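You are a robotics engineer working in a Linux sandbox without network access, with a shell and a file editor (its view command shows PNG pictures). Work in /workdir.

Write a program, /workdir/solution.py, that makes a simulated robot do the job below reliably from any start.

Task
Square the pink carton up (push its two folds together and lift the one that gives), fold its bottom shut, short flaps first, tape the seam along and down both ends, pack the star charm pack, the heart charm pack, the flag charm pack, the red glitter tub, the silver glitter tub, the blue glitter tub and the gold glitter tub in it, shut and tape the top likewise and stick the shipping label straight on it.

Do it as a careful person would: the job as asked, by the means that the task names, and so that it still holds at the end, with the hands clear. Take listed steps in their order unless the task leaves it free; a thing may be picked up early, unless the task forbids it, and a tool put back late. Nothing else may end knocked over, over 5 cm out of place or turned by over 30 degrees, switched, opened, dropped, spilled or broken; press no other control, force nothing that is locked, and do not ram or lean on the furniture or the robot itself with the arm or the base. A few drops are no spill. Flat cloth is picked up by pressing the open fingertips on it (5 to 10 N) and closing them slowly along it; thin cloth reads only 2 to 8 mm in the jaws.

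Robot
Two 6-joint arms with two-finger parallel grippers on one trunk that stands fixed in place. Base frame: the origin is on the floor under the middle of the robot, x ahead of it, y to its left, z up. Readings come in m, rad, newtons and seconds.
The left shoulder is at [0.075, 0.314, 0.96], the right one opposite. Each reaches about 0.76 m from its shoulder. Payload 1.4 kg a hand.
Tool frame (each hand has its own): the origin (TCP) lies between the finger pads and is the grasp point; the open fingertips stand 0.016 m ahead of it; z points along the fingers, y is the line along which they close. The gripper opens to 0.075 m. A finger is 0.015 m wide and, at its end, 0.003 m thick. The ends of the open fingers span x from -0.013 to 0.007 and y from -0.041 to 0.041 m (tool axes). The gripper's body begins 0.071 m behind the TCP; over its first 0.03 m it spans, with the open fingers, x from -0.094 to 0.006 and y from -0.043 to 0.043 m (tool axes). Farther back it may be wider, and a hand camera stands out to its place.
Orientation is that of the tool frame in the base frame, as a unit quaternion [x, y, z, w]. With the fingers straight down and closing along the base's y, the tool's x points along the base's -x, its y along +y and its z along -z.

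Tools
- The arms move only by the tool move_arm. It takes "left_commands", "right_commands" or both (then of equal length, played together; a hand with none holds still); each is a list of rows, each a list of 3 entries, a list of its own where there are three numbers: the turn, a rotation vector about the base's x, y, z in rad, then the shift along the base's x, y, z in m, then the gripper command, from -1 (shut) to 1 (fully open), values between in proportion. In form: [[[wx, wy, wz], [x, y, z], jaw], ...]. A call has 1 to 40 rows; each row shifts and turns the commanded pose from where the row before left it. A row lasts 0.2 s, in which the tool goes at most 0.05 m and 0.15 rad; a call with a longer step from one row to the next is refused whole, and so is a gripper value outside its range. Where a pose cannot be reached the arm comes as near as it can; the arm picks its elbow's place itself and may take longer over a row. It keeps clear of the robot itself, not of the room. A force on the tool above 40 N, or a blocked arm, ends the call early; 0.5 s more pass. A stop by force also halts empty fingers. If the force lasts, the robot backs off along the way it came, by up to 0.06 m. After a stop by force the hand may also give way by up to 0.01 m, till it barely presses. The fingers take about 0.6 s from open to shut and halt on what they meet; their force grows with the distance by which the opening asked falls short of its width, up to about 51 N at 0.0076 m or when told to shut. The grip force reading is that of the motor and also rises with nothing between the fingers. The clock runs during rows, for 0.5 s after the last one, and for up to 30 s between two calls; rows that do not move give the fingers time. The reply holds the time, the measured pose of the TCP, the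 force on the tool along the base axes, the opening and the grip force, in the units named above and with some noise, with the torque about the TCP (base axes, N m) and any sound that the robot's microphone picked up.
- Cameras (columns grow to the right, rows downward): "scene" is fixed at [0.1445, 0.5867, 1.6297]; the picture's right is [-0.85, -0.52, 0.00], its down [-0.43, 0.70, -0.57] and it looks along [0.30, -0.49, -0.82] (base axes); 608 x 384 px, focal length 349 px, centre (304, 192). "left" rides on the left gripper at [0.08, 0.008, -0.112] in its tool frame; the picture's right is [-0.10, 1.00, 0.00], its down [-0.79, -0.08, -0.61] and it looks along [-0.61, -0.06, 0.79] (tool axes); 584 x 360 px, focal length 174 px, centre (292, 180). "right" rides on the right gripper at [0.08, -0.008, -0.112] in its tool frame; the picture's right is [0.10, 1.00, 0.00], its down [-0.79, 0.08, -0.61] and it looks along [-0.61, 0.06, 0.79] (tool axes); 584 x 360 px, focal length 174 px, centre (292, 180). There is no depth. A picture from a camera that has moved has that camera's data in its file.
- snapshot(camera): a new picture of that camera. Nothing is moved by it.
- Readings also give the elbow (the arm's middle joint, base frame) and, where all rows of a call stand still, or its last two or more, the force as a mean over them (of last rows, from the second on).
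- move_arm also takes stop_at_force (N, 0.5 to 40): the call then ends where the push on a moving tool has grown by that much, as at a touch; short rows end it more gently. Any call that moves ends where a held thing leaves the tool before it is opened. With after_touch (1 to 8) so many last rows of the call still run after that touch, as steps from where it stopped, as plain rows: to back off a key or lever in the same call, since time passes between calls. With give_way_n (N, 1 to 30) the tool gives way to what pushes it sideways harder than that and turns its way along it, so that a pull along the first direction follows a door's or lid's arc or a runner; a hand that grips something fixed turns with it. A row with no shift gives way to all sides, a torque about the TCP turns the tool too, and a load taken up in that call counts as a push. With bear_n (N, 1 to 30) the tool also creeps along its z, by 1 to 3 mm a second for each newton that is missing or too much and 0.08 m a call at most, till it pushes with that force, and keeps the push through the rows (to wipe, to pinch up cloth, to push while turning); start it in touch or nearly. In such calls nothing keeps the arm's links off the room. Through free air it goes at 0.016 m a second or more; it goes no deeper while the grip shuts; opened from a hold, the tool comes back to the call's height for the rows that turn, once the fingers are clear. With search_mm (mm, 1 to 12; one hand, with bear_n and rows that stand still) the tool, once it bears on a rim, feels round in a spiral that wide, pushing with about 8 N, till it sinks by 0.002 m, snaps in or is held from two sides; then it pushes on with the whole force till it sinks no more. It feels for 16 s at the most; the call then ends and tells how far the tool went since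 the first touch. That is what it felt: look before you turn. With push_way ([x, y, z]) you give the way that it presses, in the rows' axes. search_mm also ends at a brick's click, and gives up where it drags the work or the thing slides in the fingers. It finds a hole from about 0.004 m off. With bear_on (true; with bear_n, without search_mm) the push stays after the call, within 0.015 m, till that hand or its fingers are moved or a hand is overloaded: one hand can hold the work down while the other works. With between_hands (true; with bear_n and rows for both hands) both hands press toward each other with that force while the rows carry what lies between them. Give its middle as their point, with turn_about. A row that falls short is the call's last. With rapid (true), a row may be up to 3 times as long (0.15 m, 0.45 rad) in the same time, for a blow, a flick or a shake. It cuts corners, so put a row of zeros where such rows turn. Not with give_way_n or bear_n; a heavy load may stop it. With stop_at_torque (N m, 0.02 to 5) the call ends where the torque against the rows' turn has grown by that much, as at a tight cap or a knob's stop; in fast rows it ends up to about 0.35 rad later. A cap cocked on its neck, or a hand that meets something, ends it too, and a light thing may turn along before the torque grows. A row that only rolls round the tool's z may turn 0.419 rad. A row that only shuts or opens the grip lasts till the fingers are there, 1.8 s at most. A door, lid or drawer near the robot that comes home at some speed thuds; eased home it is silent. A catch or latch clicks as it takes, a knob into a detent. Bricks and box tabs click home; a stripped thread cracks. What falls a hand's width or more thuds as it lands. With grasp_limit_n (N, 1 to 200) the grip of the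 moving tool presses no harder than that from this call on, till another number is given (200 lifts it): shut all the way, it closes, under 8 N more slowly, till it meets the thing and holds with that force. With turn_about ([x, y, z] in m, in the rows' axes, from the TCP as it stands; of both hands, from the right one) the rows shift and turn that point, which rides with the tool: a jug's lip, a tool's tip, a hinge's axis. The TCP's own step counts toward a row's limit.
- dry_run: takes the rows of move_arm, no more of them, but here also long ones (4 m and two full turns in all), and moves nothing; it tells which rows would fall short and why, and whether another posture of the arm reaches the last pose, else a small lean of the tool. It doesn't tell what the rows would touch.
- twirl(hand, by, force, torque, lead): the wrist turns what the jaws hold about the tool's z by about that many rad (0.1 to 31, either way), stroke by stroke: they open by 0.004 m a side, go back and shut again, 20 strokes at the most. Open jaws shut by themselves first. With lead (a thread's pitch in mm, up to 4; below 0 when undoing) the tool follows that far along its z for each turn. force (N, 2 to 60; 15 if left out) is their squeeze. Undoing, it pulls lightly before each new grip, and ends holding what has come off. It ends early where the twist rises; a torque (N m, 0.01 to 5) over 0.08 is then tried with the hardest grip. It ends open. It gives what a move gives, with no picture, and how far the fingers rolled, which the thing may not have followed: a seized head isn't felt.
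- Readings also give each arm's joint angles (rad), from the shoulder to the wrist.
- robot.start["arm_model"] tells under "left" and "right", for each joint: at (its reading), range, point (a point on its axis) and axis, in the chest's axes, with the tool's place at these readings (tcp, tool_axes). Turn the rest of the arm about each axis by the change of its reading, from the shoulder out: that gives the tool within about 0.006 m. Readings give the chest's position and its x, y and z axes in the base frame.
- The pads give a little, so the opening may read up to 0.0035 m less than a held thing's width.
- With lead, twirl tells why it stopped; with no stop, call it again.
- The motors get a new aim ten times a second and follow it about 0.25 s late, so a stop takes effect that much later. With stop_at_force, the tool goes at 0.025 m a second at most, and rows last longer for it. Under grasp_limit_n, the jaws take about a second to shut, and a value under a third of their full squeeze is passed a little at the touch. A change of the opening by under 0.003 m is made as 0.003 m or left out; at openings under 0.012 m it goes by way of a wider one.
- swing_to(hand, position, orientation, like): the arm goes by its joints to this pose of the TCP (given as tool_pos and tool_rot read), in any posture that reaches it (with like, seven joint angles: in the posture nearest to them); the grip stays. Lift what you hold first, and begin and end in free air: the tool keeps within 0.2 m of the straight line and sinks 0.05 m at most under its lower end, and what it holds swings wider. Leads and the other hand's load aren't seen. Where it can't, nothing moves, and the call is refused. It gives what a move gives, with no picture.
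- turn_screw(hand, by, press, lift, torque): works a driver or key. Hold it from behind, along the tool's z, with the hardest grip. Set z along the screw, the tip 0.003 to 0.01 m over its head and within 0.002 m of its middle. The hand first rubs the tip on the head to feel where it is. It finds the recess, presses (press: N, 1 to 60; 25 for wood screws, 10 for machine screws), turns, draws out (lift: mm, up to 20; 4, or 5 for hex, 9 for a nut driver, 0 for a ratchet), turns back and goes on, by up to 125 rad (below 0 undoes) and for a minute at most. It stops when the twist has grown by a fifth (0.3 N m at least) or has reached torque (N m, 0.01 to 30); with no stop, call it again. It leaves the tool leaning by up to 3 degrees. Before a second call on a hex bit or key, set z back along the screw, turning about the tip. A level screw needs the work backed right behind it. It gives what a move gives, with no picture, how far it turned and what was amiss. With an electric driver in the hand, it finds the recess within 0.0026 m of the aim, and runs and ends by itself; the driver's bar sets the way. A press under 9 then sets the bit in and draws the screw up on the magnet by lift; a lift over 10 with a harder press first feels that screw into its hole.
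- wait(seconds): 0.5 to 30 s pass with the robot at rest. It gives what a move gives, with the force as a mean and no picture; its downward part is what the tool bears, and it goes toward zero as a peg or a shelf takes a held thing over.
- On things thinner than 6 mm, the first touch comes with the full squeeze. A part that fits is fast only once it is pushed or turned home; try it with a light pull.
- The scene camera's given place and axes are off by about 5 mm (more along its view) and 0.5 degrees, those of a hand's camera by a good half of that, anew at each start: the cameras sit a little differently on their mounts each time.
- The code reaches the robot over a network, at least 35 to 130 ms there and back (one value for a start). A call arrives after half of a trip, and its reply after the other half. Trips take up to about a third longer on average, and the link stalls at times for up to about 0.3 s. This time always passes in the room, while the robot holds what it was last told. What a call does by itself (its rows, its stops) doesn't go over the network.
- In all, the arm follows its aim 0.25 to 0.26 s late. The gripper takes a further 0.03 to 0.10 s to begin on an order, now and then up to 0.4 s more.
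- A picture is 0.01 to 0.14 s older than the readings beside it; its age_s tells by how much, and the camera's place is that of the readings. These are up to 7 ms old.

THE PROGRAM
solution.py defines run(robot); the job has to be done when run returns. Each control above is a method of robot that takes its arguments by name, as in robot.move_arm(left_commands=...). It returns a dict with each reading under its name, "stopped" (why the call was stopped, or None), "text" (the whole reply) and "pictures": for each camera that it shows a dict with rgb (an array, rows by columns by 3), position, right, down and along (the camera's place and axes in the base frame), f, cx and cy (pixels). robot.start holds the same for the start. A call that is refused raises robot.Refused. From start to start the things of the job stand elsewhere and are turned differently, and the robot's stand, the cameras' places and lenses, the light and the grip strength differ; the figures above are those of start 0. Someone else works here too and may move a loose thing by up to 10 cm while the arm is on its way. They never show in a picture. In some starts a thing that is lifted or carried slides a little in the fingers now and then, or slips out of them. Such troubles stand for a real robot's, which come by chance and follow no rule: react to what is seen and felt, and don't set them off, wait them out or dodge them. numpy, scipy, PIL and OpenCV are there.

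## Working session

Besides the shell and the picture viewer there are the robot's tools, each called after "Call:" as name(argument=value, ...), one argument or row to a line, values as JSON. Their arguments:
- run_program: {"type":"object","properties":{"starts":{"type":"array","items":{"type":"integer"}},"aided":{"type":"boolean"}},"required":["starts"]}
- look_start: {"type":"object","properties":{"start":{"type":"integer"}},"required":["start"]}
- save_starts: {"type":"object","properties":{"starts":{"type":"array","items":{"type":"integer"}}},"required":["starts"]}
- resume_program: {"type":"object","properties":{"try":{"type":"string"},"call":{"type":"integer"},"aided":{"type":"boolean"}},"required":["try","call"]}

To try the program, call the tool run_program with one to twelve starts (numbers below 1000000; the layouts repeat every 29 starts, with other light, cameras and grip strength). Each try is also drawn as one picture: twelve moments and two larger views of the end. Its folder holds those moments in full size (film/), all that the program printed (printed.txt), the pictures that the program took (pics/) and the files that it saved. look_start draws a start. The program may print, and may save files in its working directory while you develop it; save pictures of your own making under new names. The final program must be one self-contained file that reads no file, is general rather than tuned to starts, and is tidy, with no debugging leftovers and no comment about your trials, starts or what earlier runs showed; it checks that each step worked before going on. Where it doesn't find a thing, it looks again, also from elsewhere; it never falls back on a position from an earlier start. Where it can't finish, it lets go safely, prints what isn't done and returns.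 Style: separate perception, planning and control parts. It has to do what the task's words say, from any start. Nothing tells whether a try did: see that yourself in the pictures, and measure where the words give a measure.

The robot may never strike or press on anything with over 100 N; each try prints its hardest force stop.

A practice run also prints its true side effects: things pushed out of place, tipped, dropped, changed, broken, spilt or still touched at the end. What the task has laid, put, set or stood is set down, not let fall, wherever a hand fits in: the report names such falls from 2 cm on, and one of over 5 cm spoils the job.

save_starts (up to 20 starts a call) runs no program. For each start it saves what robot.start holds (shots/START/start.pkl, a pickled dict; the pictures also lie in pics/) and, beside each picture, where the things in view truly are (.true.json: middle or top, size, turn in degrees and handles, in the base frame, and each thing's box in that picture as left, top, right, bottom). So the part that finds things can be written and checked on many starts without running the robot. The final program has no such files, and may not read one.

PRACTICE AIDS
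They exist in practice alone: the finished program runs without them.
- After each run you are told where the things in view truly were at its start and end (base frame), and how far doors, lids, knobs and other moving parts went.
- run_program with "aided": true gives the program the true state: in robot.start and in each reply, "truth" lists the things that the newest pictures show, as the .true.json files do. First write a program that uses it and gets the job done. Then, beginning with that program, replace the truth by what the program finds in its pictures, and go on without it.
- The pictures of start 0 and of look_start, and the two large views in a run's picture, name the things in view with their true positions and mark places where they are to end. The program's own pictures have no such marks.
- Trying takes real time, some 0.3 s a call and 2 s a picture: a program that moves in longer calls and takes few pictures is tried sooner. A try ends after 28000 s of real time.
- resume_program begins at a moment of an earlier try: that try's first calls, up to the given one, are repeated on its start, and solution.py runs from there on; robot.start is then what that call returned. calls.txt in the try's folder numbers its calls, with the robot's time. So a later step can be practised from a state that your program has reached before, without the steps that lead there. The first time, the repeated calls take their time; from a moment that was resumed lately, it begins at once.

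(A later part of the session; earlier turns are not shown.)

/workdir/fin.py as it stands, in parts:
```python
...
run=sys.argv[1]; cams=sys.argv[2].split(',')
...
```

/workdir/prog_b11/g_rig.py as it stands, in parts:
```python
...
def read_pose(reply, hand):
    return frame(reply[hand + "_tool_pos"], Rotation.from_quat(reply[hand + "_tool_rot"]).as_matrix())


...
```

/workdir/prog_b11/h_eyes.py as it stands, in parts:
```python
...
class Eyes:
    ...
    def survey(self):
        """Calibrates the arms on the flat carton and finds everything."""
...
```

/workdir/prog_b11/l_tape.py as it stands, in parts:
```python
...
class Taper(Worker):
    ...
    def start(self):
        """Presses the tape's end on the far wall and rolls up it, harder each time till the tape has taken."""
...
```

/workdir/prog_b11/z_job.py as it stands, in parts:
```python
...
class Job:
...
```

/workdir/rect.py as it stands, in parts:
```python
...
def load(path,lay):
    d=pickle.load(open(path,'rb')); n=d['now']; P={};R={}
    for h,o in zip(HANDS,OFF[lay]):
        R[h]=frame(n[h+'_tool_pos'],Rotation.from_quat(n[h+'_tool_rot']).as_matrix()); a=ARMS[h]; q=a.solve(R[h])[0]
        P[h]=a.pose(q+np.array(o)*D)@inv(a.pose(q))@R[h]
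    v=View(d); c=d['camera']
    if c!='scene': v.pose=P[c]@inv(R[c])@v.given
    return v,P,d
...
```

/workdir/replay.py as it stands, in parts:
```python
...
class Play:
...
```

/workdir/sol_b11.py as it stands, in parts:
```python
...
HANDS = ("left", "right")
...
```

Call:
run_program(
  starts=[209,212,214,217,220,224,227,231,232,235],
)

```text
start 209: the program ran to its end; ended at 1181 s after 803 calls; force stops 0; side effects: none; picture: runs/081_start209/film.png
truly, at the start (base frame, m): pink carton middle [0.425, -0.185, 0.742], turned -90.0 degrees; star charm pack middle [0.478, 0.131, 0.753], turned -69.0 degrees; pink carton inside top [0.38, -0.185, 0.818], turned -90.0 degrees; heart charm pack middle [0.355, 0.06, 0.753], turned -59.0 degrees; flag charm pack middle [0.457, -0.022, 0.753], turned -179.0 degrees; red glitter tub middle [0.265, -0.044, 0.758], turned -135.0 degrees; silver glitter tub middle [0.473, 0.048, 0.758], turned -3.0 degrees; blue glitter tub middle [0.278, 0.086, 0.758], turned 88.0 degrees; gold glitter tub middle [0.552, 0.169, 0.758], turned 70.0 degrees; shipping label middle [0.573, 0.07, 0.815], turned -90.0 degrees; pink carton left bottom flap middle [0.34, -0.15, 0.748], turned to 0.0 degrees (shut 90.0, open 0.0); pink carton front bottom flap middle [0.336, -0.185, 0.742], turned to 0.0 degrees (shut 90.0, open 0.0); pink carton left wall middle [0.425, -0.15, 0.748], turned to 2.0 degrees (shut 90.0, open 0.0); pink carton back bottom flap middle [0.336, -0.335, 0.751], turned to 0.0 degrees (shut 90.0, open 0.0); ball of twine middle [0.4, 0.3, 0.775], turned 40.0 degrees; pink carton left top flap middle [0.51, -0.15, 0.748], turned to 0.0 degrees (shut 90.0, open 0.0)
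truly, at the end (base frame, m): pink carton middle [0.498, -0.089, 0.792], turned -39.0 degrees; shipping label middle [0.472, -0.116, 0.845], turned -130.0 degrees; ball of twine middle [0.4, 0.3, 0.775], turned 40.0 degrees; pink carton back wall middle [0.401, -0.209, 0.792], turned to 90.2 degrees (shut 90.0, open 0.0); pink carton back top flap middle [0.425, -0.179, 0.843], turned to 90.1 degrees (shut 90.0, open 0.0); blue tape gun middle [0.443, -0.577, 0.769], turned 9.0 degrees; pink carton left top flap middle [0.392, -0.102, 0.839], turned to 89.7 degrees (shut 90.0, open 0.0); pink carton front top flap middle [0.474, -0.119, 0.843], turned to 90.0 degrees (shut 90.0, open 0.0); pink carton left wall middle [0.363, -0.078, 0.792], turned to 89.8 degrees (shut 90.0, open 0.0); ball of twine middle [0.61, 0.27, 0.775], turned 0.0 degrees; carton leaflet middle [0.664, -0.28, 0.887], turned -90.0 degrees; pen pot middle [0.39, -0.795, 0.789], turned 0.0 degrees
truly, parts that move: pink carton left bottom flap turns from 90 (shut) to 0 (open) degrees: 0 at the start, 0 to 129.3 on the way, 89.7 at the end; pink carton front bottom flap turns from 90 (shut) to 0 (open) degrees: 0 at the start, -9 to 90.3 on the way, 89.9 at the end; pink carton left wall turns from 90 (shut) to 0 (open) degrees: 2 at the start, 2 to 135.1 on the way, 89.8 at the end; pink carton back bottom flap turns from 90 (shut) to 0 (open) degrees: 0 at the start, -38.5 to 90.3 on the way, 90 at the end; pink carton left top flap turns from 90 (shut) to 0 (open) degrees: 0 at the start, -59.8 to 120.3 on the way, 89.7 at the end; pink carton back wall turns from 90 (shut) to 0 (open) degrees: 178 at the start, 45 to 178 on the way, 90.2 at the end; pink carton back top flap turns from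 90 (shut) to 0 (open) degrees: 0 at the start, -41.1 to 90.3 on the way, 90.1 at the end; pink carton front top flap turns from 90 (shut) to 0 (open) degrees: 0 at the start, 0 to 90.3 on the way, 90 at the end
Trying again to make room: the flag charm pack is not where it was seen.

start 212: the program ran to its end; ended at 1123 s after 796 calls; force stops 0; side effects: none; picture: runs/081_start212/film.png
truly, at the start (base frame, m): pink carton middle [0.495, -0.134, 0.742], turned -87.0 degrees; star charm pack middle [0.41, 0.022, 0.753], turned 94.0 degrees; pink carton inside top [0.45, -0.136, 0.818], turned -87.0 degrees; heart charm pack middle [0.57, 0.234, 0.753], turned -142.0 degrees; flag charm pack middle [0.549, 0.045, 0.753], turned 98.0 degrees; red glitter tub middle [0.565, 0.123, 0.758], turned -38.0 degrees; silver glitter tub middle [0.457, 0.229, 0.758], turned -145.0 degrees; blue glitter tub middle [0.371, 0.196, 0.758], turned -102.0 degrees; gold glitter tub middle [0.399, 0.103, 0.758], turned -121.0 degrees; shipping label middle [0.647, 0.134, 0.815], turned -93.0 degrees; pink carton left bottom flap middle [0.408, -0.103, 0.748], turned to 0.0 degrees (shut 90.0, open 0.0); pink carton front bottom flap middle [0.406, -0.138, 0.742], turned to 0.0 degrees (shut 90.0, open 0.0); ball of twine middle [0.45, 0.35, 0.775], turned 40.0 degrees; pink carton left wall middle [0.493, -0.099, 0.748], turned to 2.0 degrees (shut 90.0, open 0.0); pink carton back bottom flap middle [0.413, -0.288, 0.751], turned to 0.0 degrees (shut 90.0, open 0.0); pink carton right bottom flap middle [0.419, -0.323, 0.744], turned to -0.0 degrees (shut 90.0, open 0.0)
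truly, at the end (base frame, m): pink carton middle [0.509, -0.09, 0.792], turned -40.0 degrees; shipping label middle [0.484, -0.114, 0.845], turned -130.0 degrees; ball of twine middle [0.45, 0.35, 0.775], turned 40.0 degrees; pink carton back wall middle [0.411, -0.208, 0.792], turned to 90.3 degrees (shut 90.0, open 0.0); pink carton back top flap middle [0.436, -0.179, 0.843], turned to 90.0 degrees (shut 90.0, open 0.0); pink carton right top flap middle [0.517, -0.196, 0.839], turned to 89.7 degrees (shut 90.0, open 0.0); blue tape gun middle [0.523, -0.535, 0.769], turned -2.0 degrees; pink carton left top flap middle [0.404, -0.101, 0.839], turned to 89.7 degrees (shut 90.0, open 0.0); pink carton right wall middle [0.546, -0.221, 0.792], turned to 89.7 degrees (shut 90.0, open 0.0); pink carton front top flap middle [0.485, -0.119, 0.843], turned to 90.0 degrees (shut 90.0, open 0.0); pink carton left wall middle [0.374, -0.077, 0.792], turned to 89.7 degrees (shut 90.0, open 0.0); pen pot middle [0.44, -0.745, 0.789], turned 0.0 degrees; ball of twine middle [0.66, 0.32, 0.775], turned 0.0 degrees
truly, parts that move: pink carton left bottom flap turns from 90 (shut) to 0 (open) degrees: 0 at the start, 0 to 129.6 on the way, 89.7 at the end; pink carton front bottom flap turns from 90 (shut) to 0 (open) degrees: 0 at the start, -11 to 90.3 on the way, 90 at the end; pink carton left wall turns from 90 (shut) to 0 (open) degrees: 2 at the start, 2 to 135 on the way, 89.7 at the end; pink carton back bottom flap turns from 90 (shut) to 0 (open) degrees: 0 at the start, -40.3 to 90.3 on the way, 90 at the end; pink carton right bottom flap turns from 90 (shut) to 0 (open) degrees: -0 at the start, -0 to 135.1 on the way, 89.7 at the end; pink carton right wall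 turns from 90 (shut) to 0 (open) degrees: 2 at the start, 2 to 135 on the way, 89.7 at the end; pink carton back wall turns from 90 (shut) to 0 (open) degrees: 178 at the start, 45 to 178 on the way, 90.3 at the end; pink carton left top flap turns from 90 (shut) to 0 (open) degrees: 0 at the start, -53.1 to 121.3 on the way, 89.7 at the end

start 214: the program ran to its end; ended at 1152 s after 799 calls; force stops 0; side effects: none; picture: runs/081_start214/film.png
truly, at the start (base frame, m): pink carton middle [0.477, -0.186, 0.742], turned -86.0 degrees; star charm pack middle [0.442, 0.076, 0.753], turned -90.0 degrees; pink carton inside top [0.433, -0.19, 0.818], turned -86.0 degrees; heart charm pack middle [0.506, 0.158, 0.753], turned 60.0 degrees; flag charm pack middle [0.519, 0.045, 0.753], turned -28.0 degrees; red glitter tub middle [0.351, 0.063, 0.758], turned -52.0 degrees; silver glitter tub middle [0.613, 0.154, 0.758], turned -170.0 degrees; blue glitter tub middle [0.389, 0.187, 0.758], turned -135.0 degrees; gold glitter tub middle [0.407, -0.012, 0.758], turned -59.0 degrees; shipping label middle [0.627, 0.01, 0.815], turned -66.0 degrees; pink carton left bottom flap middle [0.39, -0.158, 0.748], turned to 0.0 degrees (shut 90.0, open 0.0); pink carton front bottom flap middle [0.389, -0.193, 0.742], turned to 0.0 degrees (shut 90.0, open 0.0); pink carton left wall middle [0.475, -0.151, 0.748], turned to 2.0 degrees (shut 90.0, open 0.0); ball of twine middle [0.45, 0.3, 0.775], turned 40.0 degrees; pink carton back bottom flap middle [0.4, -0.342, 0.751], turned to 0.0 degrees (shut 90.0, open 0.0); pink carton left top flap middle [0.559, -0.145, 0.748], turned to 0.0 degrees (shut 90.0, open 0.0)
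truly, at the end (base frame, m): pink carton middle [0.503, -0.086, 0.792], turned -38.0 degrees; shipping label middle [0.474, -0.113, 0.845], turned -127.0 degrees; ball of twine middle [0.45, 0.3, 0.775], turned 40.0 degrees; pink carton back wall middle [0.412, -0.21, 0.792], turned to 91.8 degrees (shut 90.0, open 0.0); blue tape gun middle [0.473, -0.517, 0.769], turned 9.0 degrees; pink carton back top flap middle [0.436, -0.18, 0.843], turned to 90.3 degrees (shut 90.0, open 0.0); pink carton right top flap middle [0.515, -0.194, 0.839], turned to 90.0 degrees (shut 90.0, open 0.0); pink carton left top flap middle [0.4, -0.102, 0.839], turned to 90.0 degrees (shut 90.0, open 0.0); pink carton right wall middle [0.546, -0.217, 0.792], turned to 88.2 degrees (shut 90.0, open 0.0); pink carton front top flap middle [0.48, -0.116, 0.843], turned to 90.2 degrees (shut 90.0, open 0.0); pink carton left wall middle [0.369, -0.079, 0.792], turned to 88.2 degrees (shut 90.0, open 0.0); ball of twine middle [0.66, 0.27, 0.775], turned 0.0 degrees; pen pot middle [0.44, -0.795, 0.789], turned 0.0 degrees; carton leaflet middle [0.714, -0.28, 0.887], turned -90.0 degrees
truly, parts that move: pink carton left bottom flap turns from 90 (shut) to 0 (open) degrees: 0 at the start, 0 to 130.6 on the way, 89.7 at the end; pink carton front bottom flap turns from 90 (shut) to 0 (open) degrees: 0 at the start, -12.5 to 90.3 on the way, 90 at the end; pink carton left wall turns from 90 (shut) to 0 (open) degrees: 2 at the start, 2 to 135 on the way, 88.2 at the end; pink carton back bottom flap turns from 90 (shut) to 0 (open) degrees: 0 at the start, -38 to 90.3 on the way, 90 at the end; pink carton left top flap turns from 90 (shut) to 0 (open) degrees: 0 at the start, -59.5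 to 123.7 on the way, 90 at the end; pink carton right bottom flap turns from 90 (shut) to 0 (open) degrees: -0 at the start, -0 to 134.5 on the way, 89.7 at the end; pink carton back wall turns from 90 (shut) to 0 (open) degrees: 178 at the start, 45 to 178 on the way, 91.8 at the end; pink carton back top flap turns from 90 (shut) to 0 (open) degrees: 0 at the start, -41.8 to 90.3 on the way, 90.3 at the end
Trying again to pack 5 of the goods: the arm was stopped: stopped in row 11 (left hand): the held thing left the tool; the commanded pose is now the measured one.

start 217: the program ran to its end; ended at 1457 s after 982 calls; force stops 0; side effects: none; picture: runs/081_start217/film.png
truly, at the start (base frame, m): pink carton middle [0.548, -0.272, 0.742], turned -103.0 degrees; star charm pack middle [0.614, 0.131, 0.753], turned 144.0 degrees; pink carton inside top [0.504, -0.262, 0.818], turned -103.0 degrees; heart charm pack middle [0.412, 0.081, 0.753], turned 31.0 degrees; flag charm pack middle [0.522, 0.068, 0.753], turned 42.0 degrees; red glitter tub middle [0.423, -0.049, 0.758], turned -1.0 degrees; silver glitter tub middle [0.614, -0.095, 0.758], turned -108.0 degrees; blue glitter tub middle [0.614, 0.002, 0.758], turned -165.0 degrees; gold glitter tub middle [0.497, -0.023, 0.758], turned 2.0 degrees; shipping label middle [0.695, 0.023, 0.815], turned -92.0 degrees; pink carton left bottom flap middle [0.473, -0.218, 0.748], turned to 0.0 degrees (shut 90.0, open 0.0); pink carton front bottom flap middle [0.461, -0.252, 0.742], turned to 0.0 degrees (shut 90.0, open 0.0); pink carton back bottom flap middle [0.426, -0.397, 0.751], turned to 0.0 degrees (shut 90.0, open 0.0); ball of twine middle [0.5, 0.2, 0.775], turned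 40.0 degrees; pink carton left wall middle [0.556, -0.238, 0.748], turned to 2.0 degrees (shut 90.0, open 0.0); pink carton back wall middle [0.513, -0.418, 0.751], turned to 178.0 degrees (shut 90.0, open 0.0)
truly, at the end (base frame, m): pink carton middle [0.553, -0.094, 0.792], turned -40.0 degrees; shipping label middle [0.529, -0.126, 0.845], turned -130.0 degrees; pink carton back wall middle [0.457, -0.214, 0.792], turned to 91.4 degrees (shut 90.0, open 0.0); pink carton back top flap middle [0.481, -0.185, 0.843], turned to 90.3 degrees (shut 90.0, open 0.0); ball of twine middle [0.5, 0.2, 0.775], turned 40.0 degrees; pink carton left top flap middle [0.449, -0.106, 0.839], turned to 90.0 degrees (shut 90.0, open 0.0); pink carton front top flap middle [0.529, -0.123, 0.843], turned to 90.3 degrees (shut 90.0, open 0.0); pink carton left wall middle [0.42, -0.082, 0.792], turned to 88.6 degrees (shut 90.0, open 0.0); blue tape gun middle [0.536, -0.699, 0.769], turned 5.0 degrees
truly, parts that move: pink carton left bottom flap turns from 90 (shut) to 0 (open) degrees: 0 at the start, 0 to 133.8 on the way, 89.7 at the end; pink carton front bottom flap turns from 90 (shut) to 0 (open) degrees: 0 at the start, -10.9 to 90.3 on the way, 90 at the end; pink carton back bottom flap turns from 90 (shut) to 0 (open) degrees: 0 at the start, -40.2 to 90.3 on the way, 90 at the end; pink carton left wall turns from 90 (shut) to 0 (open) degrees: 2 at the start, 2 to 135 on the way, 88.6 at the end; pink carton back wall turns from 90 (shut) to 0 (open) degrees: 178 at the start, 45 to 178 on the way, 91.4 at the end; pink carton back top flap turns from 90 (shut) to 0 (open) degrees: 0 at the start, -40.9 to 90.3 on the way, 90.3 at the end; pink carton left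 top flap turns from 90 (shut) to 0 (open) degrees: 0 at the start, -61.8 to 125.8 on the way, 90 at the end; pink carton right bottom flap turns from 90 (shut) to 0 (open) degrees: -0 at the start, -0 to 135.1 on the way, 89.7 at the end
Trying again to pack 3 of the goods: the right hand missed the flag charm pack.
Trying again to pack 3 of the goods: the flag charm pack can't be reached.

start 220: the program ran to its end; ended at 1219 s after 835 calls; force stops 0; side effects: none; picture: runs/081_start220/film.png
truly, at the start (base frame, m): pink carton middle [0.449, -0.149, 0.742], turned -77.0 degrees; star charm pack middle [0.445, 0.122, 0.753], turned -84.0 degrees; pink carton inside top [0.406, -0.159, 0.818], turned -77.0 degrees; heart charm pack middle [0.556, 0.275, 0.753], turned -150.0 degrees; flag charm pack middle [0.55, 0.063, 0.753], turned 131.0 degrees; red glitter tub middle [0.322, 0.078, 0.758], turned -119.0 degrees; silver glitter tub middle [0.477, 0.253, 0.758], turned -144.0 degrees; blue glitter tub middle [0.366, 0.218, 0.758], turned -64.0 degrees; gold glitter tub middle [0.429, 0.036, 0.758], turned -139.0 degrees; shipping label middle [0.635, 0.082, 0.815], turned -95.0 degrees; pink carton left bottom flap middle [0.358, -0.134, 0.748], turned to 0.0 degrees (shut 90.0, open 0.0); pink carton front bottom flap middle [0.363, -0.169, 0.742], turned to 0.0 degrees (shut 90.0, open 0.0); pink carton left wall middle [0.441, -0.115, 0.748], turned to 2.0 degrees (shut 90.0, open 0.0); ball of twine middle [0.45, 0.35, 0.775], turned 40.0 degrees; pink carton left top flap middle [0.524, -0.095, 0.748], turned to 0.0 degrees (shut 90.0, open 0.0); pink carton back bottom flap middle [0.398, -0.315, 0.751], turned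 to 0.0 degrees (shut 90.0, open 0.0)
truly, at the end (base frame, m): pink carton middle [0.515, -0.091, 0.792], turned -41.0 degrees; shipping label middle [0.488, -0.117, 0.845], turned -131.0 degrees; ball of twine middle [0.45, 0.35, 0.775], turned 40.0 degrees; pink carton back wall middle [0.417, -0.21, 0.792], turned to 91.2 degrees (shut 90.0, open 0.0); pink carton back top flap middle [0.442, -0.181, 0.843], turned to 90.2 degrees (shut 90.0, open 0.0); blue tape gun middle [0.487, -0.529, 0.769], turned 21.0 degrees; pink carton right top flap middle [0.521, -0.199, 0.839], turned to 89.9 degrees (shut 90.0, open 0.0); pink carton left top flap middle [0.41, -0.102, 0.839], turned to 89.9 degrees (shut 90.0, open 0.0); pink carton right wall middle [0.551, -0.223, 0.792], turned to 88.8 degrees (shut 90.0, open 0.0); pink carton front top flap middle [0.49, -0.12, 0.843], turned to 90.2 degrees (shut 90.0, open 0.0); pink carton left wall middle [0.381, -0.078, 0.792], turned to 88.8 degrees (shut 90.0, open 0.0); pen pot middle [0.44, -0.745, 0.789], turned 0.0 degrees; ball of twine middle [0.66, 0.32, 0.775], turned 0.0 degrees
truly, parts that move: pink carton left bottom flap turns from 90 (shut) to 0 (open) degrees: 0 at the start, 0 to 131.4 on the way, 89.7 at the end; pink carton front bottom flap turns from 90 (shut) to 0 (open) degrees: 0 at the start, -10.9 to 90.3 on the way, 90 at the end; pink carton left wall turns from 90 (shut) to 0 (open) degrees: 2 at the start, 2 to 135.1 on the way, 88.8 at the end; pink carton left top flap turns from 90 (shut) to 0 (open) degrees: 0 at the start, -62.3 to 121.5 on the way, 89.9 at the end; pink carton back bottom flap turns from 90 (shut) to 0 (open) degrees: 0 at the start, -38.4 to 90.3 on the way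, 90 at the end; pink carton back wall turns from 90 (shut) to 0 (open) degrees: 178 at the start, 45 to 178 on the way, 91.2 at the end; pink carton back top flap turns from 90 (shut) to 0 (open) degrees: 0 at the start, -42.3 to 90.3 on the way, 90.2 at the end; pink carton front top flap turns from 90 (shut) to 0 (open) degrees: 0 at the start, -1.5 to 90.3 on the way, 90.2 at the end
Trying again to find the things: the flat carton is not found.
Trying again to make room: the left hand missed the star charm pack.

start 224: the program ran to its end; ended at 1704 s after 1088 calls; force stops 0; side effects: none; picture: runs/081_start224/film.png
truly, at the start (base frame, m): pink carton middle [0.494, -0.222, 0.742], turned -84.0 degrees; star charm pack middle [0.555, 0.092, 0.753], turned -170.0 degrees; pink carton inside top [0.45, -0.227, 0.818], turned -84.0 degrees; heart charm pack middle [0.447, 0.185, 0.753], turned 92.0 degrees; flag charm pack middle [0.645, 0.196, 0.753], turned -161.0 degrees; red glitter tub middle [0.563, -0.052, 0.758], turned 58.0 degrees; silver glitter tub middle [0.449, 0.033, 0.758], turned 130.0 degrees; blue glitter tub middle [0.532, 0.162, 0.758], turned -114.0 degrees; gold glitter tub middle [0.437, -0.048, 0.758], turned 106.0 degrees; shipping label middle [0.721, 0.043, 0.815], turned -101.0 degrees; pink carton left bottom flap middle [0.406, -0.197, 0.748], turned to 0.0 degrees (shut 90.0, open 0.0); pink carton front bottom flap middle [0.406, -0.232, 0.742], turned to 0.0 degrees (shut 90.0, open 0.0); pink carton left wall middle [0.49, -0.187, 0.748], turned to 2.0 degrees (shut 90.0, open 0.0); ball of twine middle [0.55, 0.3, 0.775], turned 40.0 degrees; pink carton left top flap middle [0.575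, -0.178, 0.748], turned to 0.0 degrees (shut 90.0, open 0.0); pink carton back bottom flap middle [0.423, -0.381, 0.751], turned to 0.0 degrees (shut 90.0, open 0.0)
truly, at the end (base frame, m): pink carton middle [0.555, -0.093, 0.792], turned -38.0 degrees; shipping label middle [0.527, -0.12, 0.845], turned -128.0 degrees; pink carton back wall middle [0.455, -0.21, 0.792], turned to 87.6 degrees (shut 90.0, open 0.0); pink carton back top flap middle [0.479, -0.18, 0.843], turned to 90.2 degrees (shut 90.0, open 0.0); ball of twine middle [0.55, 0.3, 0.775], turned 40.0 degrees; pink carton left top flap middle [0.446, -0.108, 0.839], turned to 90.0 degrees (shut 90.0, open 0.0); pink carton right top flap middle [0.564, -0.196, 0.839], turned to 90.0 degrees (shut 90.0, open 0.0); pink carton right wall middle [0.593, -0.221, 0.792], turned to 92.4 degrees (shut 90.0, open 0.0); pink carton front top flap middle [0.532, -0.123, 0.843], turned to 90.3 degrees (shut 90.0, open 0.0); pink carton left wall middle [0.417, -0.083, 0.792], turned to 92.4 degrees (shut 90.0, open 0.0)
truly, parts that move: pink carton left bottom flap turns from 90 (shut) to 0 (open) degrees: 0 at the start, 0 to 131.5 on the way, 89.7 at the end; pink carton front bottom flap turns from 90 (shut) to 0 (open) degrees: 0 at the start, -7.2 to 90.3 on the way, 90 at the end; pink carton left wall turns from 90 (shut) to 0 (open) degrees: 2 at the start, 2 to 135.1 on the way, 92.4 at the end; pink carton left top flap turns from 90 (shut) to 0 (open) degrees: 0 at the start, -67.1 to 132.2 on the way, 90 at the end; pink carton back bottom flap turns from 90 (shut) to 0 (open) degrees: 0 at the start, -38.1 to 90.3 on the way, 90 at the end; pink carton back wall turns from 90 (shut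) to 0 (open) degrees: 178 at the start, 45 to 178 on the way, 87.6 at the end; pink carton back top flap turns from 90 (shut) to 0 (open) degrees: 0 at the start, -57.9 to 90.3 on the way, 90.2 at the end; pink carton front top flap turns from 90 (shut) to 0 (open) degrees: 0 at the start, 0 to 90.3 on the way, 90.3 at the end
Trying again to tape the bottom: the tape doesn't take.
Trying again to fold the top's short flaps: a short flap sprang back.

start 227: the program ran to its end; ended at 1414 s after 931 calls; force stops 0; side effects: none; picture: runs/081_start227/film.png
truly, at the start (base frame, m): pink carton middle [0.503, -0.235, 0.742], turned -92.0 degrees; star charm pack middle [0.467, -0.068, 0.753], turned 126.0 degrees; pink carton inside top [0.459, -0.233, 0.818], turned -92.0 degrees; heart charm pack middle [0.664, 0.197, 0.753], turned -180.0 degrees; flag charm pack middle [0.689, -0.104, 0.753], turned -167.0 degrees; red glitter tub middle [0.474, 0.106, 0.758], turned 125.0 degrees; silver glitter tub middle [0.51, 0.004, 0.758], turned 83.0 degrees; blue glitter tub middle [0.566, 0.092, 0.758], turned 156.0 degrees; gold glitter tub middle [0.618, 0.008, 0.758], turned -111.0 degrees; shipping label middle [0.723, 0.02, 0.815], turned -90.0 degrees; pink carton left bottom flap middle [0.419, -0.197, 0.748], turned to 0.0 degrees (shut 90.0, open 0.0); pink carton front bottom flap middle [0.414, -0.232, 0.742], turned to 0.0 degrees (shut 90.0, open 0.0); pink carton left wall middle [0.504, -0.2, 0.748], turned to 2.0 degrees (shut 90.0, open 0.0); pink carton back bottom flap middle [0.409, -0.382, 0.751], turned to 0.0 degrees (shut 90.0, open 0.0); ball of twine middle [0.55, 0.25, 0.775], turned 40.0 degrees; pink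 carton left top flap middle [0.589, -0.203, 0.748], turned to 0.0 degrees (shut 90.0, open 0.0)
truly, at the end (base frame, m): pink carton middle [0.556, -0.102, 0.792], turned -42.0 degrees; shipping label middle [0.531, -0.128, 0.845], turned -132.0 degrees; pink carton back wall middle [0.453, -0.217, 0.792], turned to 90.4 degrees (shut 90.0, open 0.0); pink carton back top flap middle [0.479, -0.188, 0.843], turned to 90.2 degrees (shut 90.0, open 0.0); ball of twine middle [0.55, 0.25, 0.775], turned 40.0 degrees; pink carton right top flap middle [0.559, -0.209, 0.839], turned to 89.9 degrees (shut 90.0, open 0.0); pink carton left top flap middle [0.45, -0.11, 0.839], turned to 89.9 degrees (shut 90.0, open 0.0); pink carton right wall middle [0.588, -0.234, 0.792], turned to 89.6 degrees (shut 90.0, open 0.0); pink carton front top flap middle [0.53, -0.13, 0.843], turned to 90.2 degrees (shut 90.0, open 0.0); pink carton left wall middle [0.421, -0.085, 0.792], turned to 89.6 degrees (shut 90.0, open 0.0)
truly, parts that move: pink carton left bottom flap turns from 90 (shut) to 0 (open) degrees: 0 at the start, 0 to 129.4 on the way, 89.7 at the end; pink carton front bottom flap turns from 90 (shut) to 0 (open) degrees: 0 at the start, -6.3 to 90.3 on the way, 90 at the end; pink carton left wall turns from 90 (shut) to 0 (open) degrees: 2 at the start, 2 to 135.1 on the way, 89.6 at the end; pink carton back bottom flap turns from 90 (shut) to 0 (open) degrees: 0 at the start, -38.6 to 90.3 on the way, 90 at the end; pink carton left top flap turns from 90 (shut) to 0 (open) degrees: 0 at the start, -61.2 to 122.8 on the way, 89.9 at the end; pink carton back wall turns from 90 (shut) to 0 (open) degrees: 178 at the start, 45 to 178 on the way, 90.4 at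 the end; pink carton right wall turns from 90 (shut) to 0 (open) degrees: 2 at the start, 2 to 135.1 on the way, 89.6 at the end; pink carton front top flap turns from 90 (shut) to 0 (open) degrees: 0 at the start, 0 to 90.3 on the way, 90.2 at the end

start 231: the program ran to its end; ended at 1164 s after 823 calls; force stops 0; side effects: none; picture: runs/081_start231/film.png
truly, at the start (base frame, m): pink carton middle [0.4, -0.202, 0.742], turned -73.0 degrees; star charm pack middle [0.546, 0.03, 0.753], turned 164.0 degrees; pink carton inside top [0.358, -0.215, 0.818], turned -73.0 degrees; heart charm pack middle [0.442, 0.123, 0.753], turned -30.0 degrees; flag charm pack middle [0.542, 0.15, 0.753], turned 55.0 degrees; red glitter tub middle [0.354, 0.061, 0.758], turned -40.0 degrees; silver glitter tub middle [0.341, 0.167, 0.758], turned -77.0 degrees; blue glitter tub middle [0.359, -0.011, 0.758], turned 20.0 degrees; gold glitter tub middle [0.463, 0.045, 0.758], turned 47.0 degrees; shipping label middle [0.634, 0.146, 0.815], turned -87.0 degrees; pink carton left bottom flap middle [0.309, -0.194, 0.748], turned to 0.0 degrees (shut 90.0, open 0.0); pink carton left wall middle [0.39, -0.169, 0.748], turned to 2.0 degrees (shut 90.0, open 0.0); pink carton front bottom flap middle [0.316, -0.229, 0.742], turned to 0.0 degrees (shut 90.0, open 0.0); ball of twine middle [0.45, 0.3, 0.775], turned 40.0 degrees; pink carton left top flap middle [0.471, -0.143, 0.748], turned to 0.0 degrees (shut 90.0, open 0.0); pink carton front top flap middle [0.485, -0.176, 0.742], turned to 0.0 degrees (shut 90.0, open 0.0)
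truly, at the end (base frame, m): pink carton middle [0.513, -0.091, 0.792], turned -41.0 degrees; shipping label middle [0.487, -0.118, 0.845], turned -130.0 degrees; ball of twine middle [0.45, 0.3, 0.775], turned 40.0 degrees; pink carton back wall middle [0.414, -0.208, 0.792], turned to 90.4 degrees (shut 90.0, open 0.0); pink carton back top flap middle [0.439, -0.179, 0.843], turned to 89.9 degrees (shut 90.0, open 0.0); pink carton left top flap middle [0.408, -0.102, 0.839], turned to 89.7 degrees (shut 90.0, open 0.0); pink carton front top flap middle [0.488, -0.12, 0.843], turned to 89.6 degrees (shut 90.0, open 0.0); blue tape gun middle [0.536, -0.592, 0.769], turned -5.0 degrees; pink carton left wall middle [0.378, -0.077, 0.792], turned to 89.6 degrees (shut 90.0, open 0.0); carton leaflet middle [0.686, -0.255, 0.887], turned -87.0 degrees; ball of twine middle [0.66, 0.27, 0.775], turned 0.0 degrees
truly, parts that move: pink carton left bottom flap turns from 90 (shut) to 0 (open) degrees: 0 at the start, 0 to 129.1 on the way, 89.7 at the end; pink carton left wall turns from 90 (shut) to 0 (open) degrees: 2 at the start, 2 to 135.1 on the way, 89.6 at the end; pink carton front bottom flap turns from 90 (shut) to 0 (open) degrees: 0 at the start, -7.9 to 90.3 on the way, 90 at the end; pink carton left top flap turns from 90 (shut) to 0 (open) degrees: 0 at the start, -53.8 to 120.5 on the way, 89.7 at the end; pink carton front top flap turns from 90 (shut) to 0 (open) degrees: 0 at the start, 0 to 90.3 on the way, 89.6 at the end; pink carton back bottom flap turns from 90 (shut) to 0 (open) degrees: 0 at the start, -38.1 to 90.3 on the way, 90 at the end; pink carton right bottom flap turns from 90 (shut) to 0 (open) degrees: -0 at the start,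 -0 to 127.4 on the way, 89.7 at the end; pink carton back wall turns from 90 (shut) to 0 (open) degrees: 178 at the start, 45 to 178 on the way, 90.4 at the end
Trying again to pack 3 of the goods: the arm was stopped: stopped in row 16 (left hand): the held thing left the tool; the commanded pose is now the measured one.

start 232: the program ran to its end; ended at 310 s after 175 calls; force stops 0; side effects: none; picture: runs/081_start232/film.png
truly, at the start (base frame, m): star charm pack middle [0.421, 0.162, 0.753], turned 93.0 degrees; pink carton inside top [0.47, -0.086, 0.818], turned -95.0 degrees; heart charm pack middle [0.429, 0.275, 0.753], turned 112.0 degrees; flag charm pack middle [0.509, 0.08, 0.753], turned -77.0 degrees; red glitter tub middle [0.516, 0.288, 0.758], turned 105.0 degrees; silver glitter tub middle [0.386, 0.087, 0.758], turned -147.0 degrees; blue glitter tub middle [0.54, 0.2, 0.758], turned -71.0 degrees; gold glitter tub middle [0.627, 0.279, 0.758], turned 29.0 degrees; shipping label middle [0.621, 0.141, 0.815], turned -70.0 degrees; pink carton front bottom flap middle [0.426, -0.083, 0.742], turned to 0.0 degrees (shut 90.0, open 0.0); pink carton left bottom flap middle [0.433, -0.048, 0.748], turned to 0.0 degrees (shut 90.0, open 0.0); pink carton back bottom flap middle [0.414, -0.232, 0.751], turned to 0.0 degrees (shut 90.0, open 0.0); pink carton left wall middle [0.518, -0.055, 0.748], turned to 2.0 degrees (shut 90.0, open 0.0); pink carton back wall middle [0.503, -0.239, 0.751], turned to 178.0 degrees (shut 90.0, open 0.0); ball of twine middle [0.45, 0.4, 0.775], turned 40.0 degrees; pink carton left top flap middle [0.602, -0.061, 0.748], turned to 0.0 degrees (shut 90.0, open 0.0)
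truly, at the end (base frame, m): pink carton middle [0.515, -0.09, 0.742], turned -95.0 degrees; star charm pack middle [0.421, 0.162, 0.753], turned 93.0 degrees; pink carton inside top [0.47, -0.086, 0.818], turned -95.0 degrees; heart charm pack middle [0.429, 0.275, 0.753], turned 112.0 degrees; flag charm pack middle [0.509, 0.08, 0.753], turned -77.0 degrees; red glitter tub middle [0.516, 0.288, 0.758], turned 105.0 degrees; silver glitter tub middle [0.386, 0.087, 0.758], turned -147.0 degrees; blue glitter tub middle [0.54, 0.2, 0.758], turned -71.0 degrees; gold glitter tub middle [0.627, 0.279, 0.758], turned 29.0 degrees; shipping label middle [0.621, 0.141, 0.815], turned -70.0 degrees; ball of twine middle [0.45, 0.4, 0.775], turned 40.0 degrees; blue tape gun middle [0.471, -0.424, 0.769], turned 11.0 degrees; pink carton back bottom flap middle [0.414, -0.232, 0.751], turned to 0.0 degrees (shut 90.0, open 0.0); pink carton back wall middle [0.503, -0.239, 0.751], turned to 178.0 degrees (shut 90.0, open 0.0); pen pot middle [0.44, -0.695, 0.789], turned 0.0 degrees; pink carton back top flap middle [0.591, -0.246, 0.751], turned to 0.0 degrees (shut 90.0, open 0.0)
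truly, parts that move: pink carton front bottom flap turns from 90 (shut) to 0 (open) degrees: 0 at the start, 0 to 0 on the way, 0 at the end; pink carton left bottom flap turns from 90 (shut) to 0 (open) degrees: 0 at the start, 0 to 0 on the way, 0 at the end; pink carton back bottom flap turns from 90 (shut) to 0 (open) degrees: 0 at the start, 0 to 0 on the way, 0 at the end; pink carton left wall turns from 90 (shut) to 0 (open) degrees: 2 at the start, 2 to 2 on the way, 2 at the end; pink carton back wall turns from 90 (shut) to 0 (open) degrees: 178 at the start, 178 to 178 on the way, 178 at the end; pink carton left top flap turns from 90 (shut) to 0 (open) degrees: 0 at the start, 0 to 0 on the way, 0 at the end; pink carton back top flap turns from 90 (shut) to 0 (open) degrees: 0 at the start, 0 to 0 on the way, 0 at the end; pink carton front top flap turns from 90 (shut) to 0 (open) degrees: 0 at the start, 0 to 0 on the way, 0 at the end
Trying again to find the things: the flat carton is not found.
Trying again to find the things: the flat carton is not found.
Trying again to find the things: the flat carton is not found.
Giving up: the flat carton is not found. Not done: find the things; lay the gun aside; make room; square the carton up; stand it bottom up; fold the bottom's short flaps; start the bottom's first long flap; fold the bottom's long flaps; tape the bottom; lay the carton on its side; stand it upright; open its top wide; pack 1 of the goods; pack 2 of the goods; pack 3 of the goods; pack 4 of the goods; pack 5 of the goods; pack 6 of the goods; pack 7 of the goods; fold the top's short flaps; start the top's first long flap; fold the top's long flaps; tape the top; put the gun back; stick the label on; smooth the label down.

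start 235: the program ran to its end; ended at 1169 s after 788 calls; force stops 0; side effects: none; picture: runs/081_start235/film.png
truly, at the start (base frame, m): pink carton middle [0.437, -0.142, 0.742], turned -91.0 degrees; star charm pack middle [0.386, 0.156, 0.753], turned 154.0 degrees; pink carton inside top [0.392, -0.141, 0.818], turned -91.0 degrees; heart charm pack middle [0.475, 0.167, 0.753], turned 110.0 degrees; flag charm pack middle [0.457, 0.022, 0.753], turned -96.0 degrees; red glitter tub middle [0.328, 0.073, 0.758], turned 121.0 degrees; silver glitter tub middle [0.393, 0.069, 0.758], turned -94.0 degrees; blue glitter tub middle [0.375, 0.259, 0.758], turned 176.0 degrees; gold glitter tub middle [0.306, 0.175, 0.758], turned -124.0 degrees; shipping label middle [0.554, 0.112, 0.815], turned -88.0 degrees; pink carton left bottom flap middle [0.353, -0.105, 0.748], turned to 0.0 degrees (shut 90.0, open 0.0); pink carton front bottom flap middle [0.348, -0.14, 0.742], turned to 0.0 degrees (shut 90.0, open 0.0); ball of twine middle [0.4, 0.35, 0.775], turned 40.0 degrees; pink carton left wall middle [0.438, -0.107, 0.748], turned to 2.0 degrees (shut 90.0, open 0.0); pink carton back bottom flap middle [0.345, -0.29, 0.751], turned to 0.0 degrees (shut 90.0, open 0.0); pink carton right bottom flap middle [0.348, -0.325, 0.744], turned to -0.0 degrees (shut 90.0, open 0.0)
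truly, at the end (base frame, m): pink carton middle [0.492, -0.086, 0.792], turned -38.0 degrees; shipping label middle [0.466, -0.112, 0.845], turned -129.0 degrees; ball of twine middle [0.4, 0.35, 0.775], turned 40.0 degrees; pink carton back wall middle [0.398, -0.207, 0.792], turned to 90.4 degrees (shut 90.0, open 0.0); pink carton back top flap middle [0.421, -0.177, 0.843], turned to 90.2 degrees (shut 90.0, open 0.0); blue tape gun middle [0.52, -0.557, 0.769], turned 5.0 degrees; pink carton left top flap middle [0.387, -0.101, 0.839], turned to 89.9 degrees (shut 90.0, open 0.0); pink carton front top flap middle [0.469, -0.116, 0.843], turned to 90.2 degrees (shut 90.0, open 0.0); ball of twine middle [0.61, 0.32, 0.775], turned 0.0 degrees; pen pot middle [0.39, -0.745, 0.789], turned 0.0 degrees; pink carton left wall middle [0.357, -0.077, 0.792], turned to 89.6 degrees (shut 90.0, open 0.0); carton leaflet middle [0.661, -0.206, 0.887], turned -91.0 degrees
truly, parts that move: pink carton left bottom flap turns from 90 (shut) to 0 (open) degrees: 0 at the start, 0 to 133 on the way, 89.7 at the end; pink carton front bottom flap turns from 90 (shut) to 0 (open) degrees: 0 at the start, -8 to 90.3 on the way, 90 at the end; pink carton left wall turns from 90 (shut) to 0 (open) degrees: 2 at the start, 2 to 135 on the way, 89.6 at the end; pink carton back bottom flap turns from 90 (shut) to 0 (open) degrees: 0 at the start, -36.8 to 90.3 on the way, 90 at the end; pink carton right bottom flap turns from 90 (shut) to 0 (open) degrees: -0 at the start, -0 to 136.9 on the way, 89.7 at the end; pink carton right wall turns from 90 (shut) to 0 (open) degrees: 2 at the start, 2 to 135 on the way, 89.6 at the end; pink carton back wall turns from 90 (shut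) to 0 (open) degrees: 178 at the start, 45 to 178 on the way, 90.4 at the end; pink carton back top flap turns from 90 (shut) to 0 (open) degrees: 0 at the start, -41.2 to 90.3 on the way, 90.2 at the end
```

```bash
cd /workdir
cat > t98.py <<'E'
from replay import *
from multiprocessing import Pool
import h_eyes
def one(run):
    n=int(run.split('start')[-1])
    P=Play.__new__(Play); P.files=[f for f in sorted(glob.glob(f'/workdir/runs/{run}/pics/*.png')) if '/000_' not in f]
    P.start=pickle.load(open(f'/workdir/shots/{n%29}/start.pkl','rb')); P.now={k:v for k,v in P.start.items() if k!='pictures'}; P.T={h:read_pose(P.now,h) for h in HANDS}
    job=Job(P); cal=job.eyes.optics.calibrate
    def calibrate(views,c):
        pickle.dump((job.eyes.optics,views,c),open(f'/tmp/s{n}.pkl','wb'))
        r=cal(views,c); print(n,'guess',c.place,round(c.yaw),'->',r[0].place,round(r[0].yaw),round(r[1],3),flush=True); raise StopIteration
    job.eyes.optics.calibrate=calibrate
    import pickle as pk
    def calibrate(views,c):
        del job.eyes.optics.calibrate; pk.dump((job.eyes.optics,views,c),open(f'/tmp/s{n}.pkl','wb'))
        r=cal(views,c); print(n,'guess',c.place,round(c.yaw),'->',r[0].place,round(r[0].yaw),round(r[1],3),flush=True); raise StopIteration
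    job.eyes.optics.calibrate=calibrate
    try: job.eyes.survey()
    except StopIteration: pass
with Pool(2) as p: p.map(one,['081_start232','081_start220'],1)
E
OMP_NUM_THREADS=1 timeout 60 python3 t98.py; python3 pv.py 3 081_start232 000_scene 004_scene 007_left 017_left 033_right 044_right; cp v/a.png v/s232.png; python3 fin.py 081 left
```

```text
232 guess [0.387 0.011] -54 -> [ 0.385 -0.018] -42 0.057
220 guess [ 0.45  -0.154] -76 -> [ 0.449 -0.148] -76 0.687
```

View /workdir/v/s232.png

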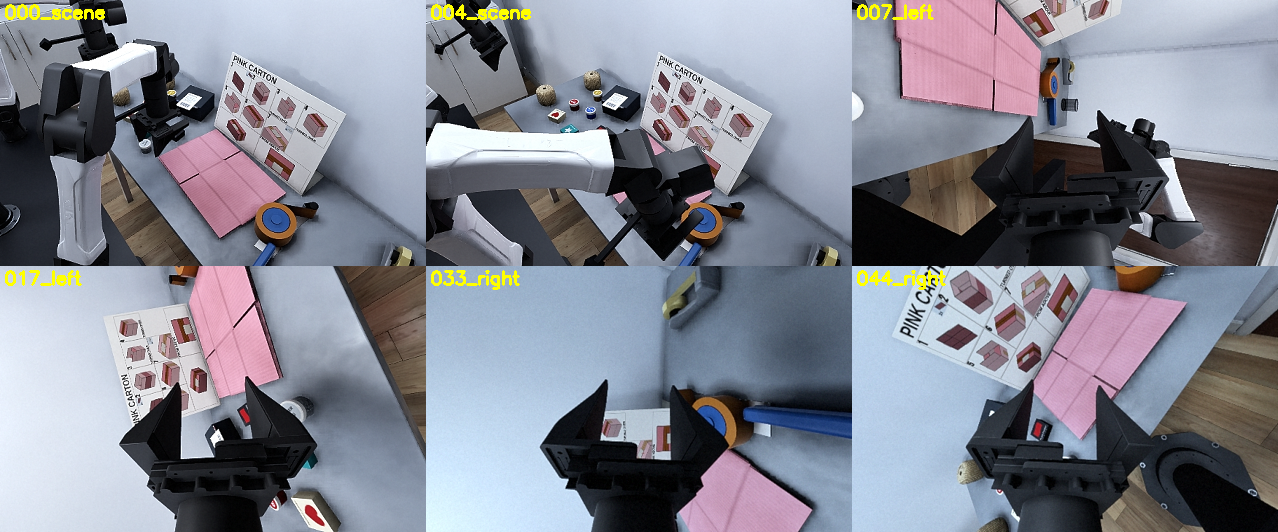

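View /workdir/v/a.png

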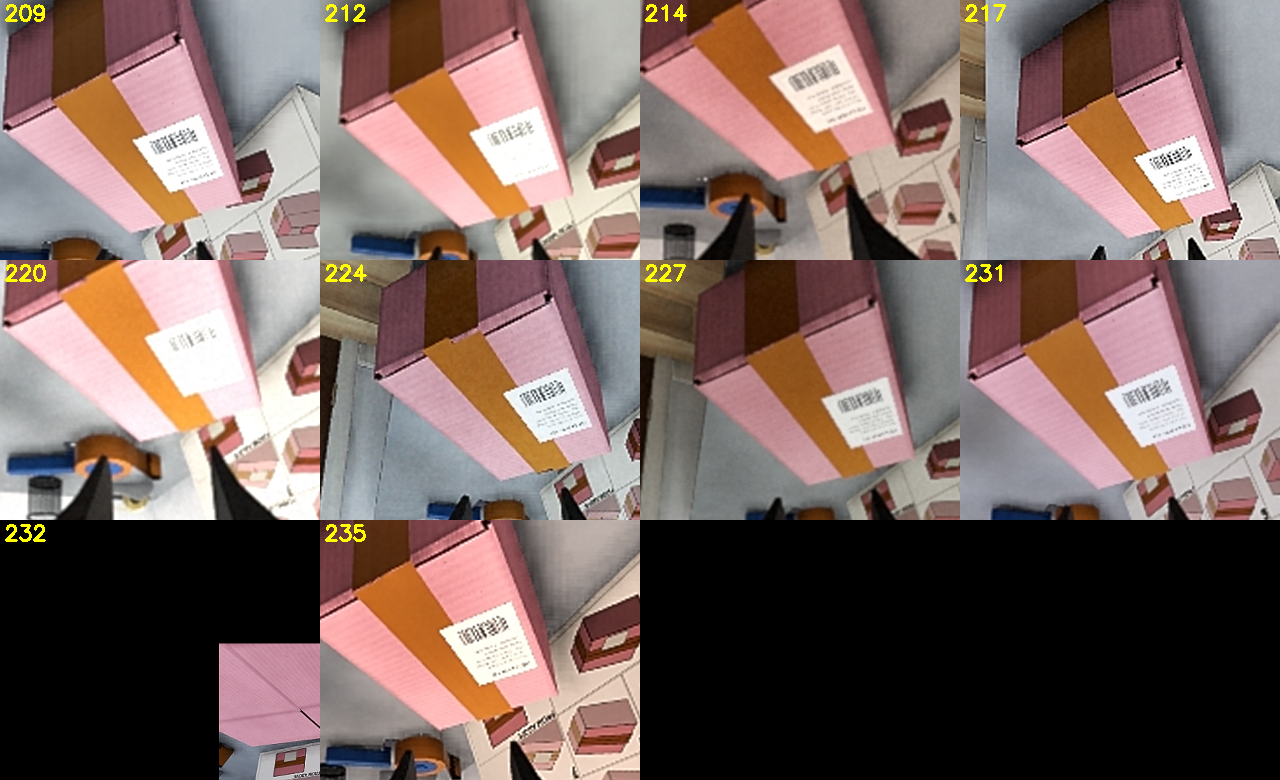

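```bash
cd /workdir && (timeout 35 python3 inside.py 081 goods >/dev/null 2>&1 & timeout 35 python3 inside.py 081 bottom >/dev/null 2>&1; wait); cmp solution.py sol_b11.py && cmp solution.py runs/081_start209/solution.py && echo same; ls -l --time-style=full-iso v/goods.png v/bottom.png
```

```text
same
-rw-r--r-- 1 agent agent 2094283 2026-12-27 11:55:21.820858963 +0000 v/bottom.png
-rw-r--r-- 1 agent agent 2008284 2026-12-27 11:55:50.188860160 +0000 v/goods.png
```

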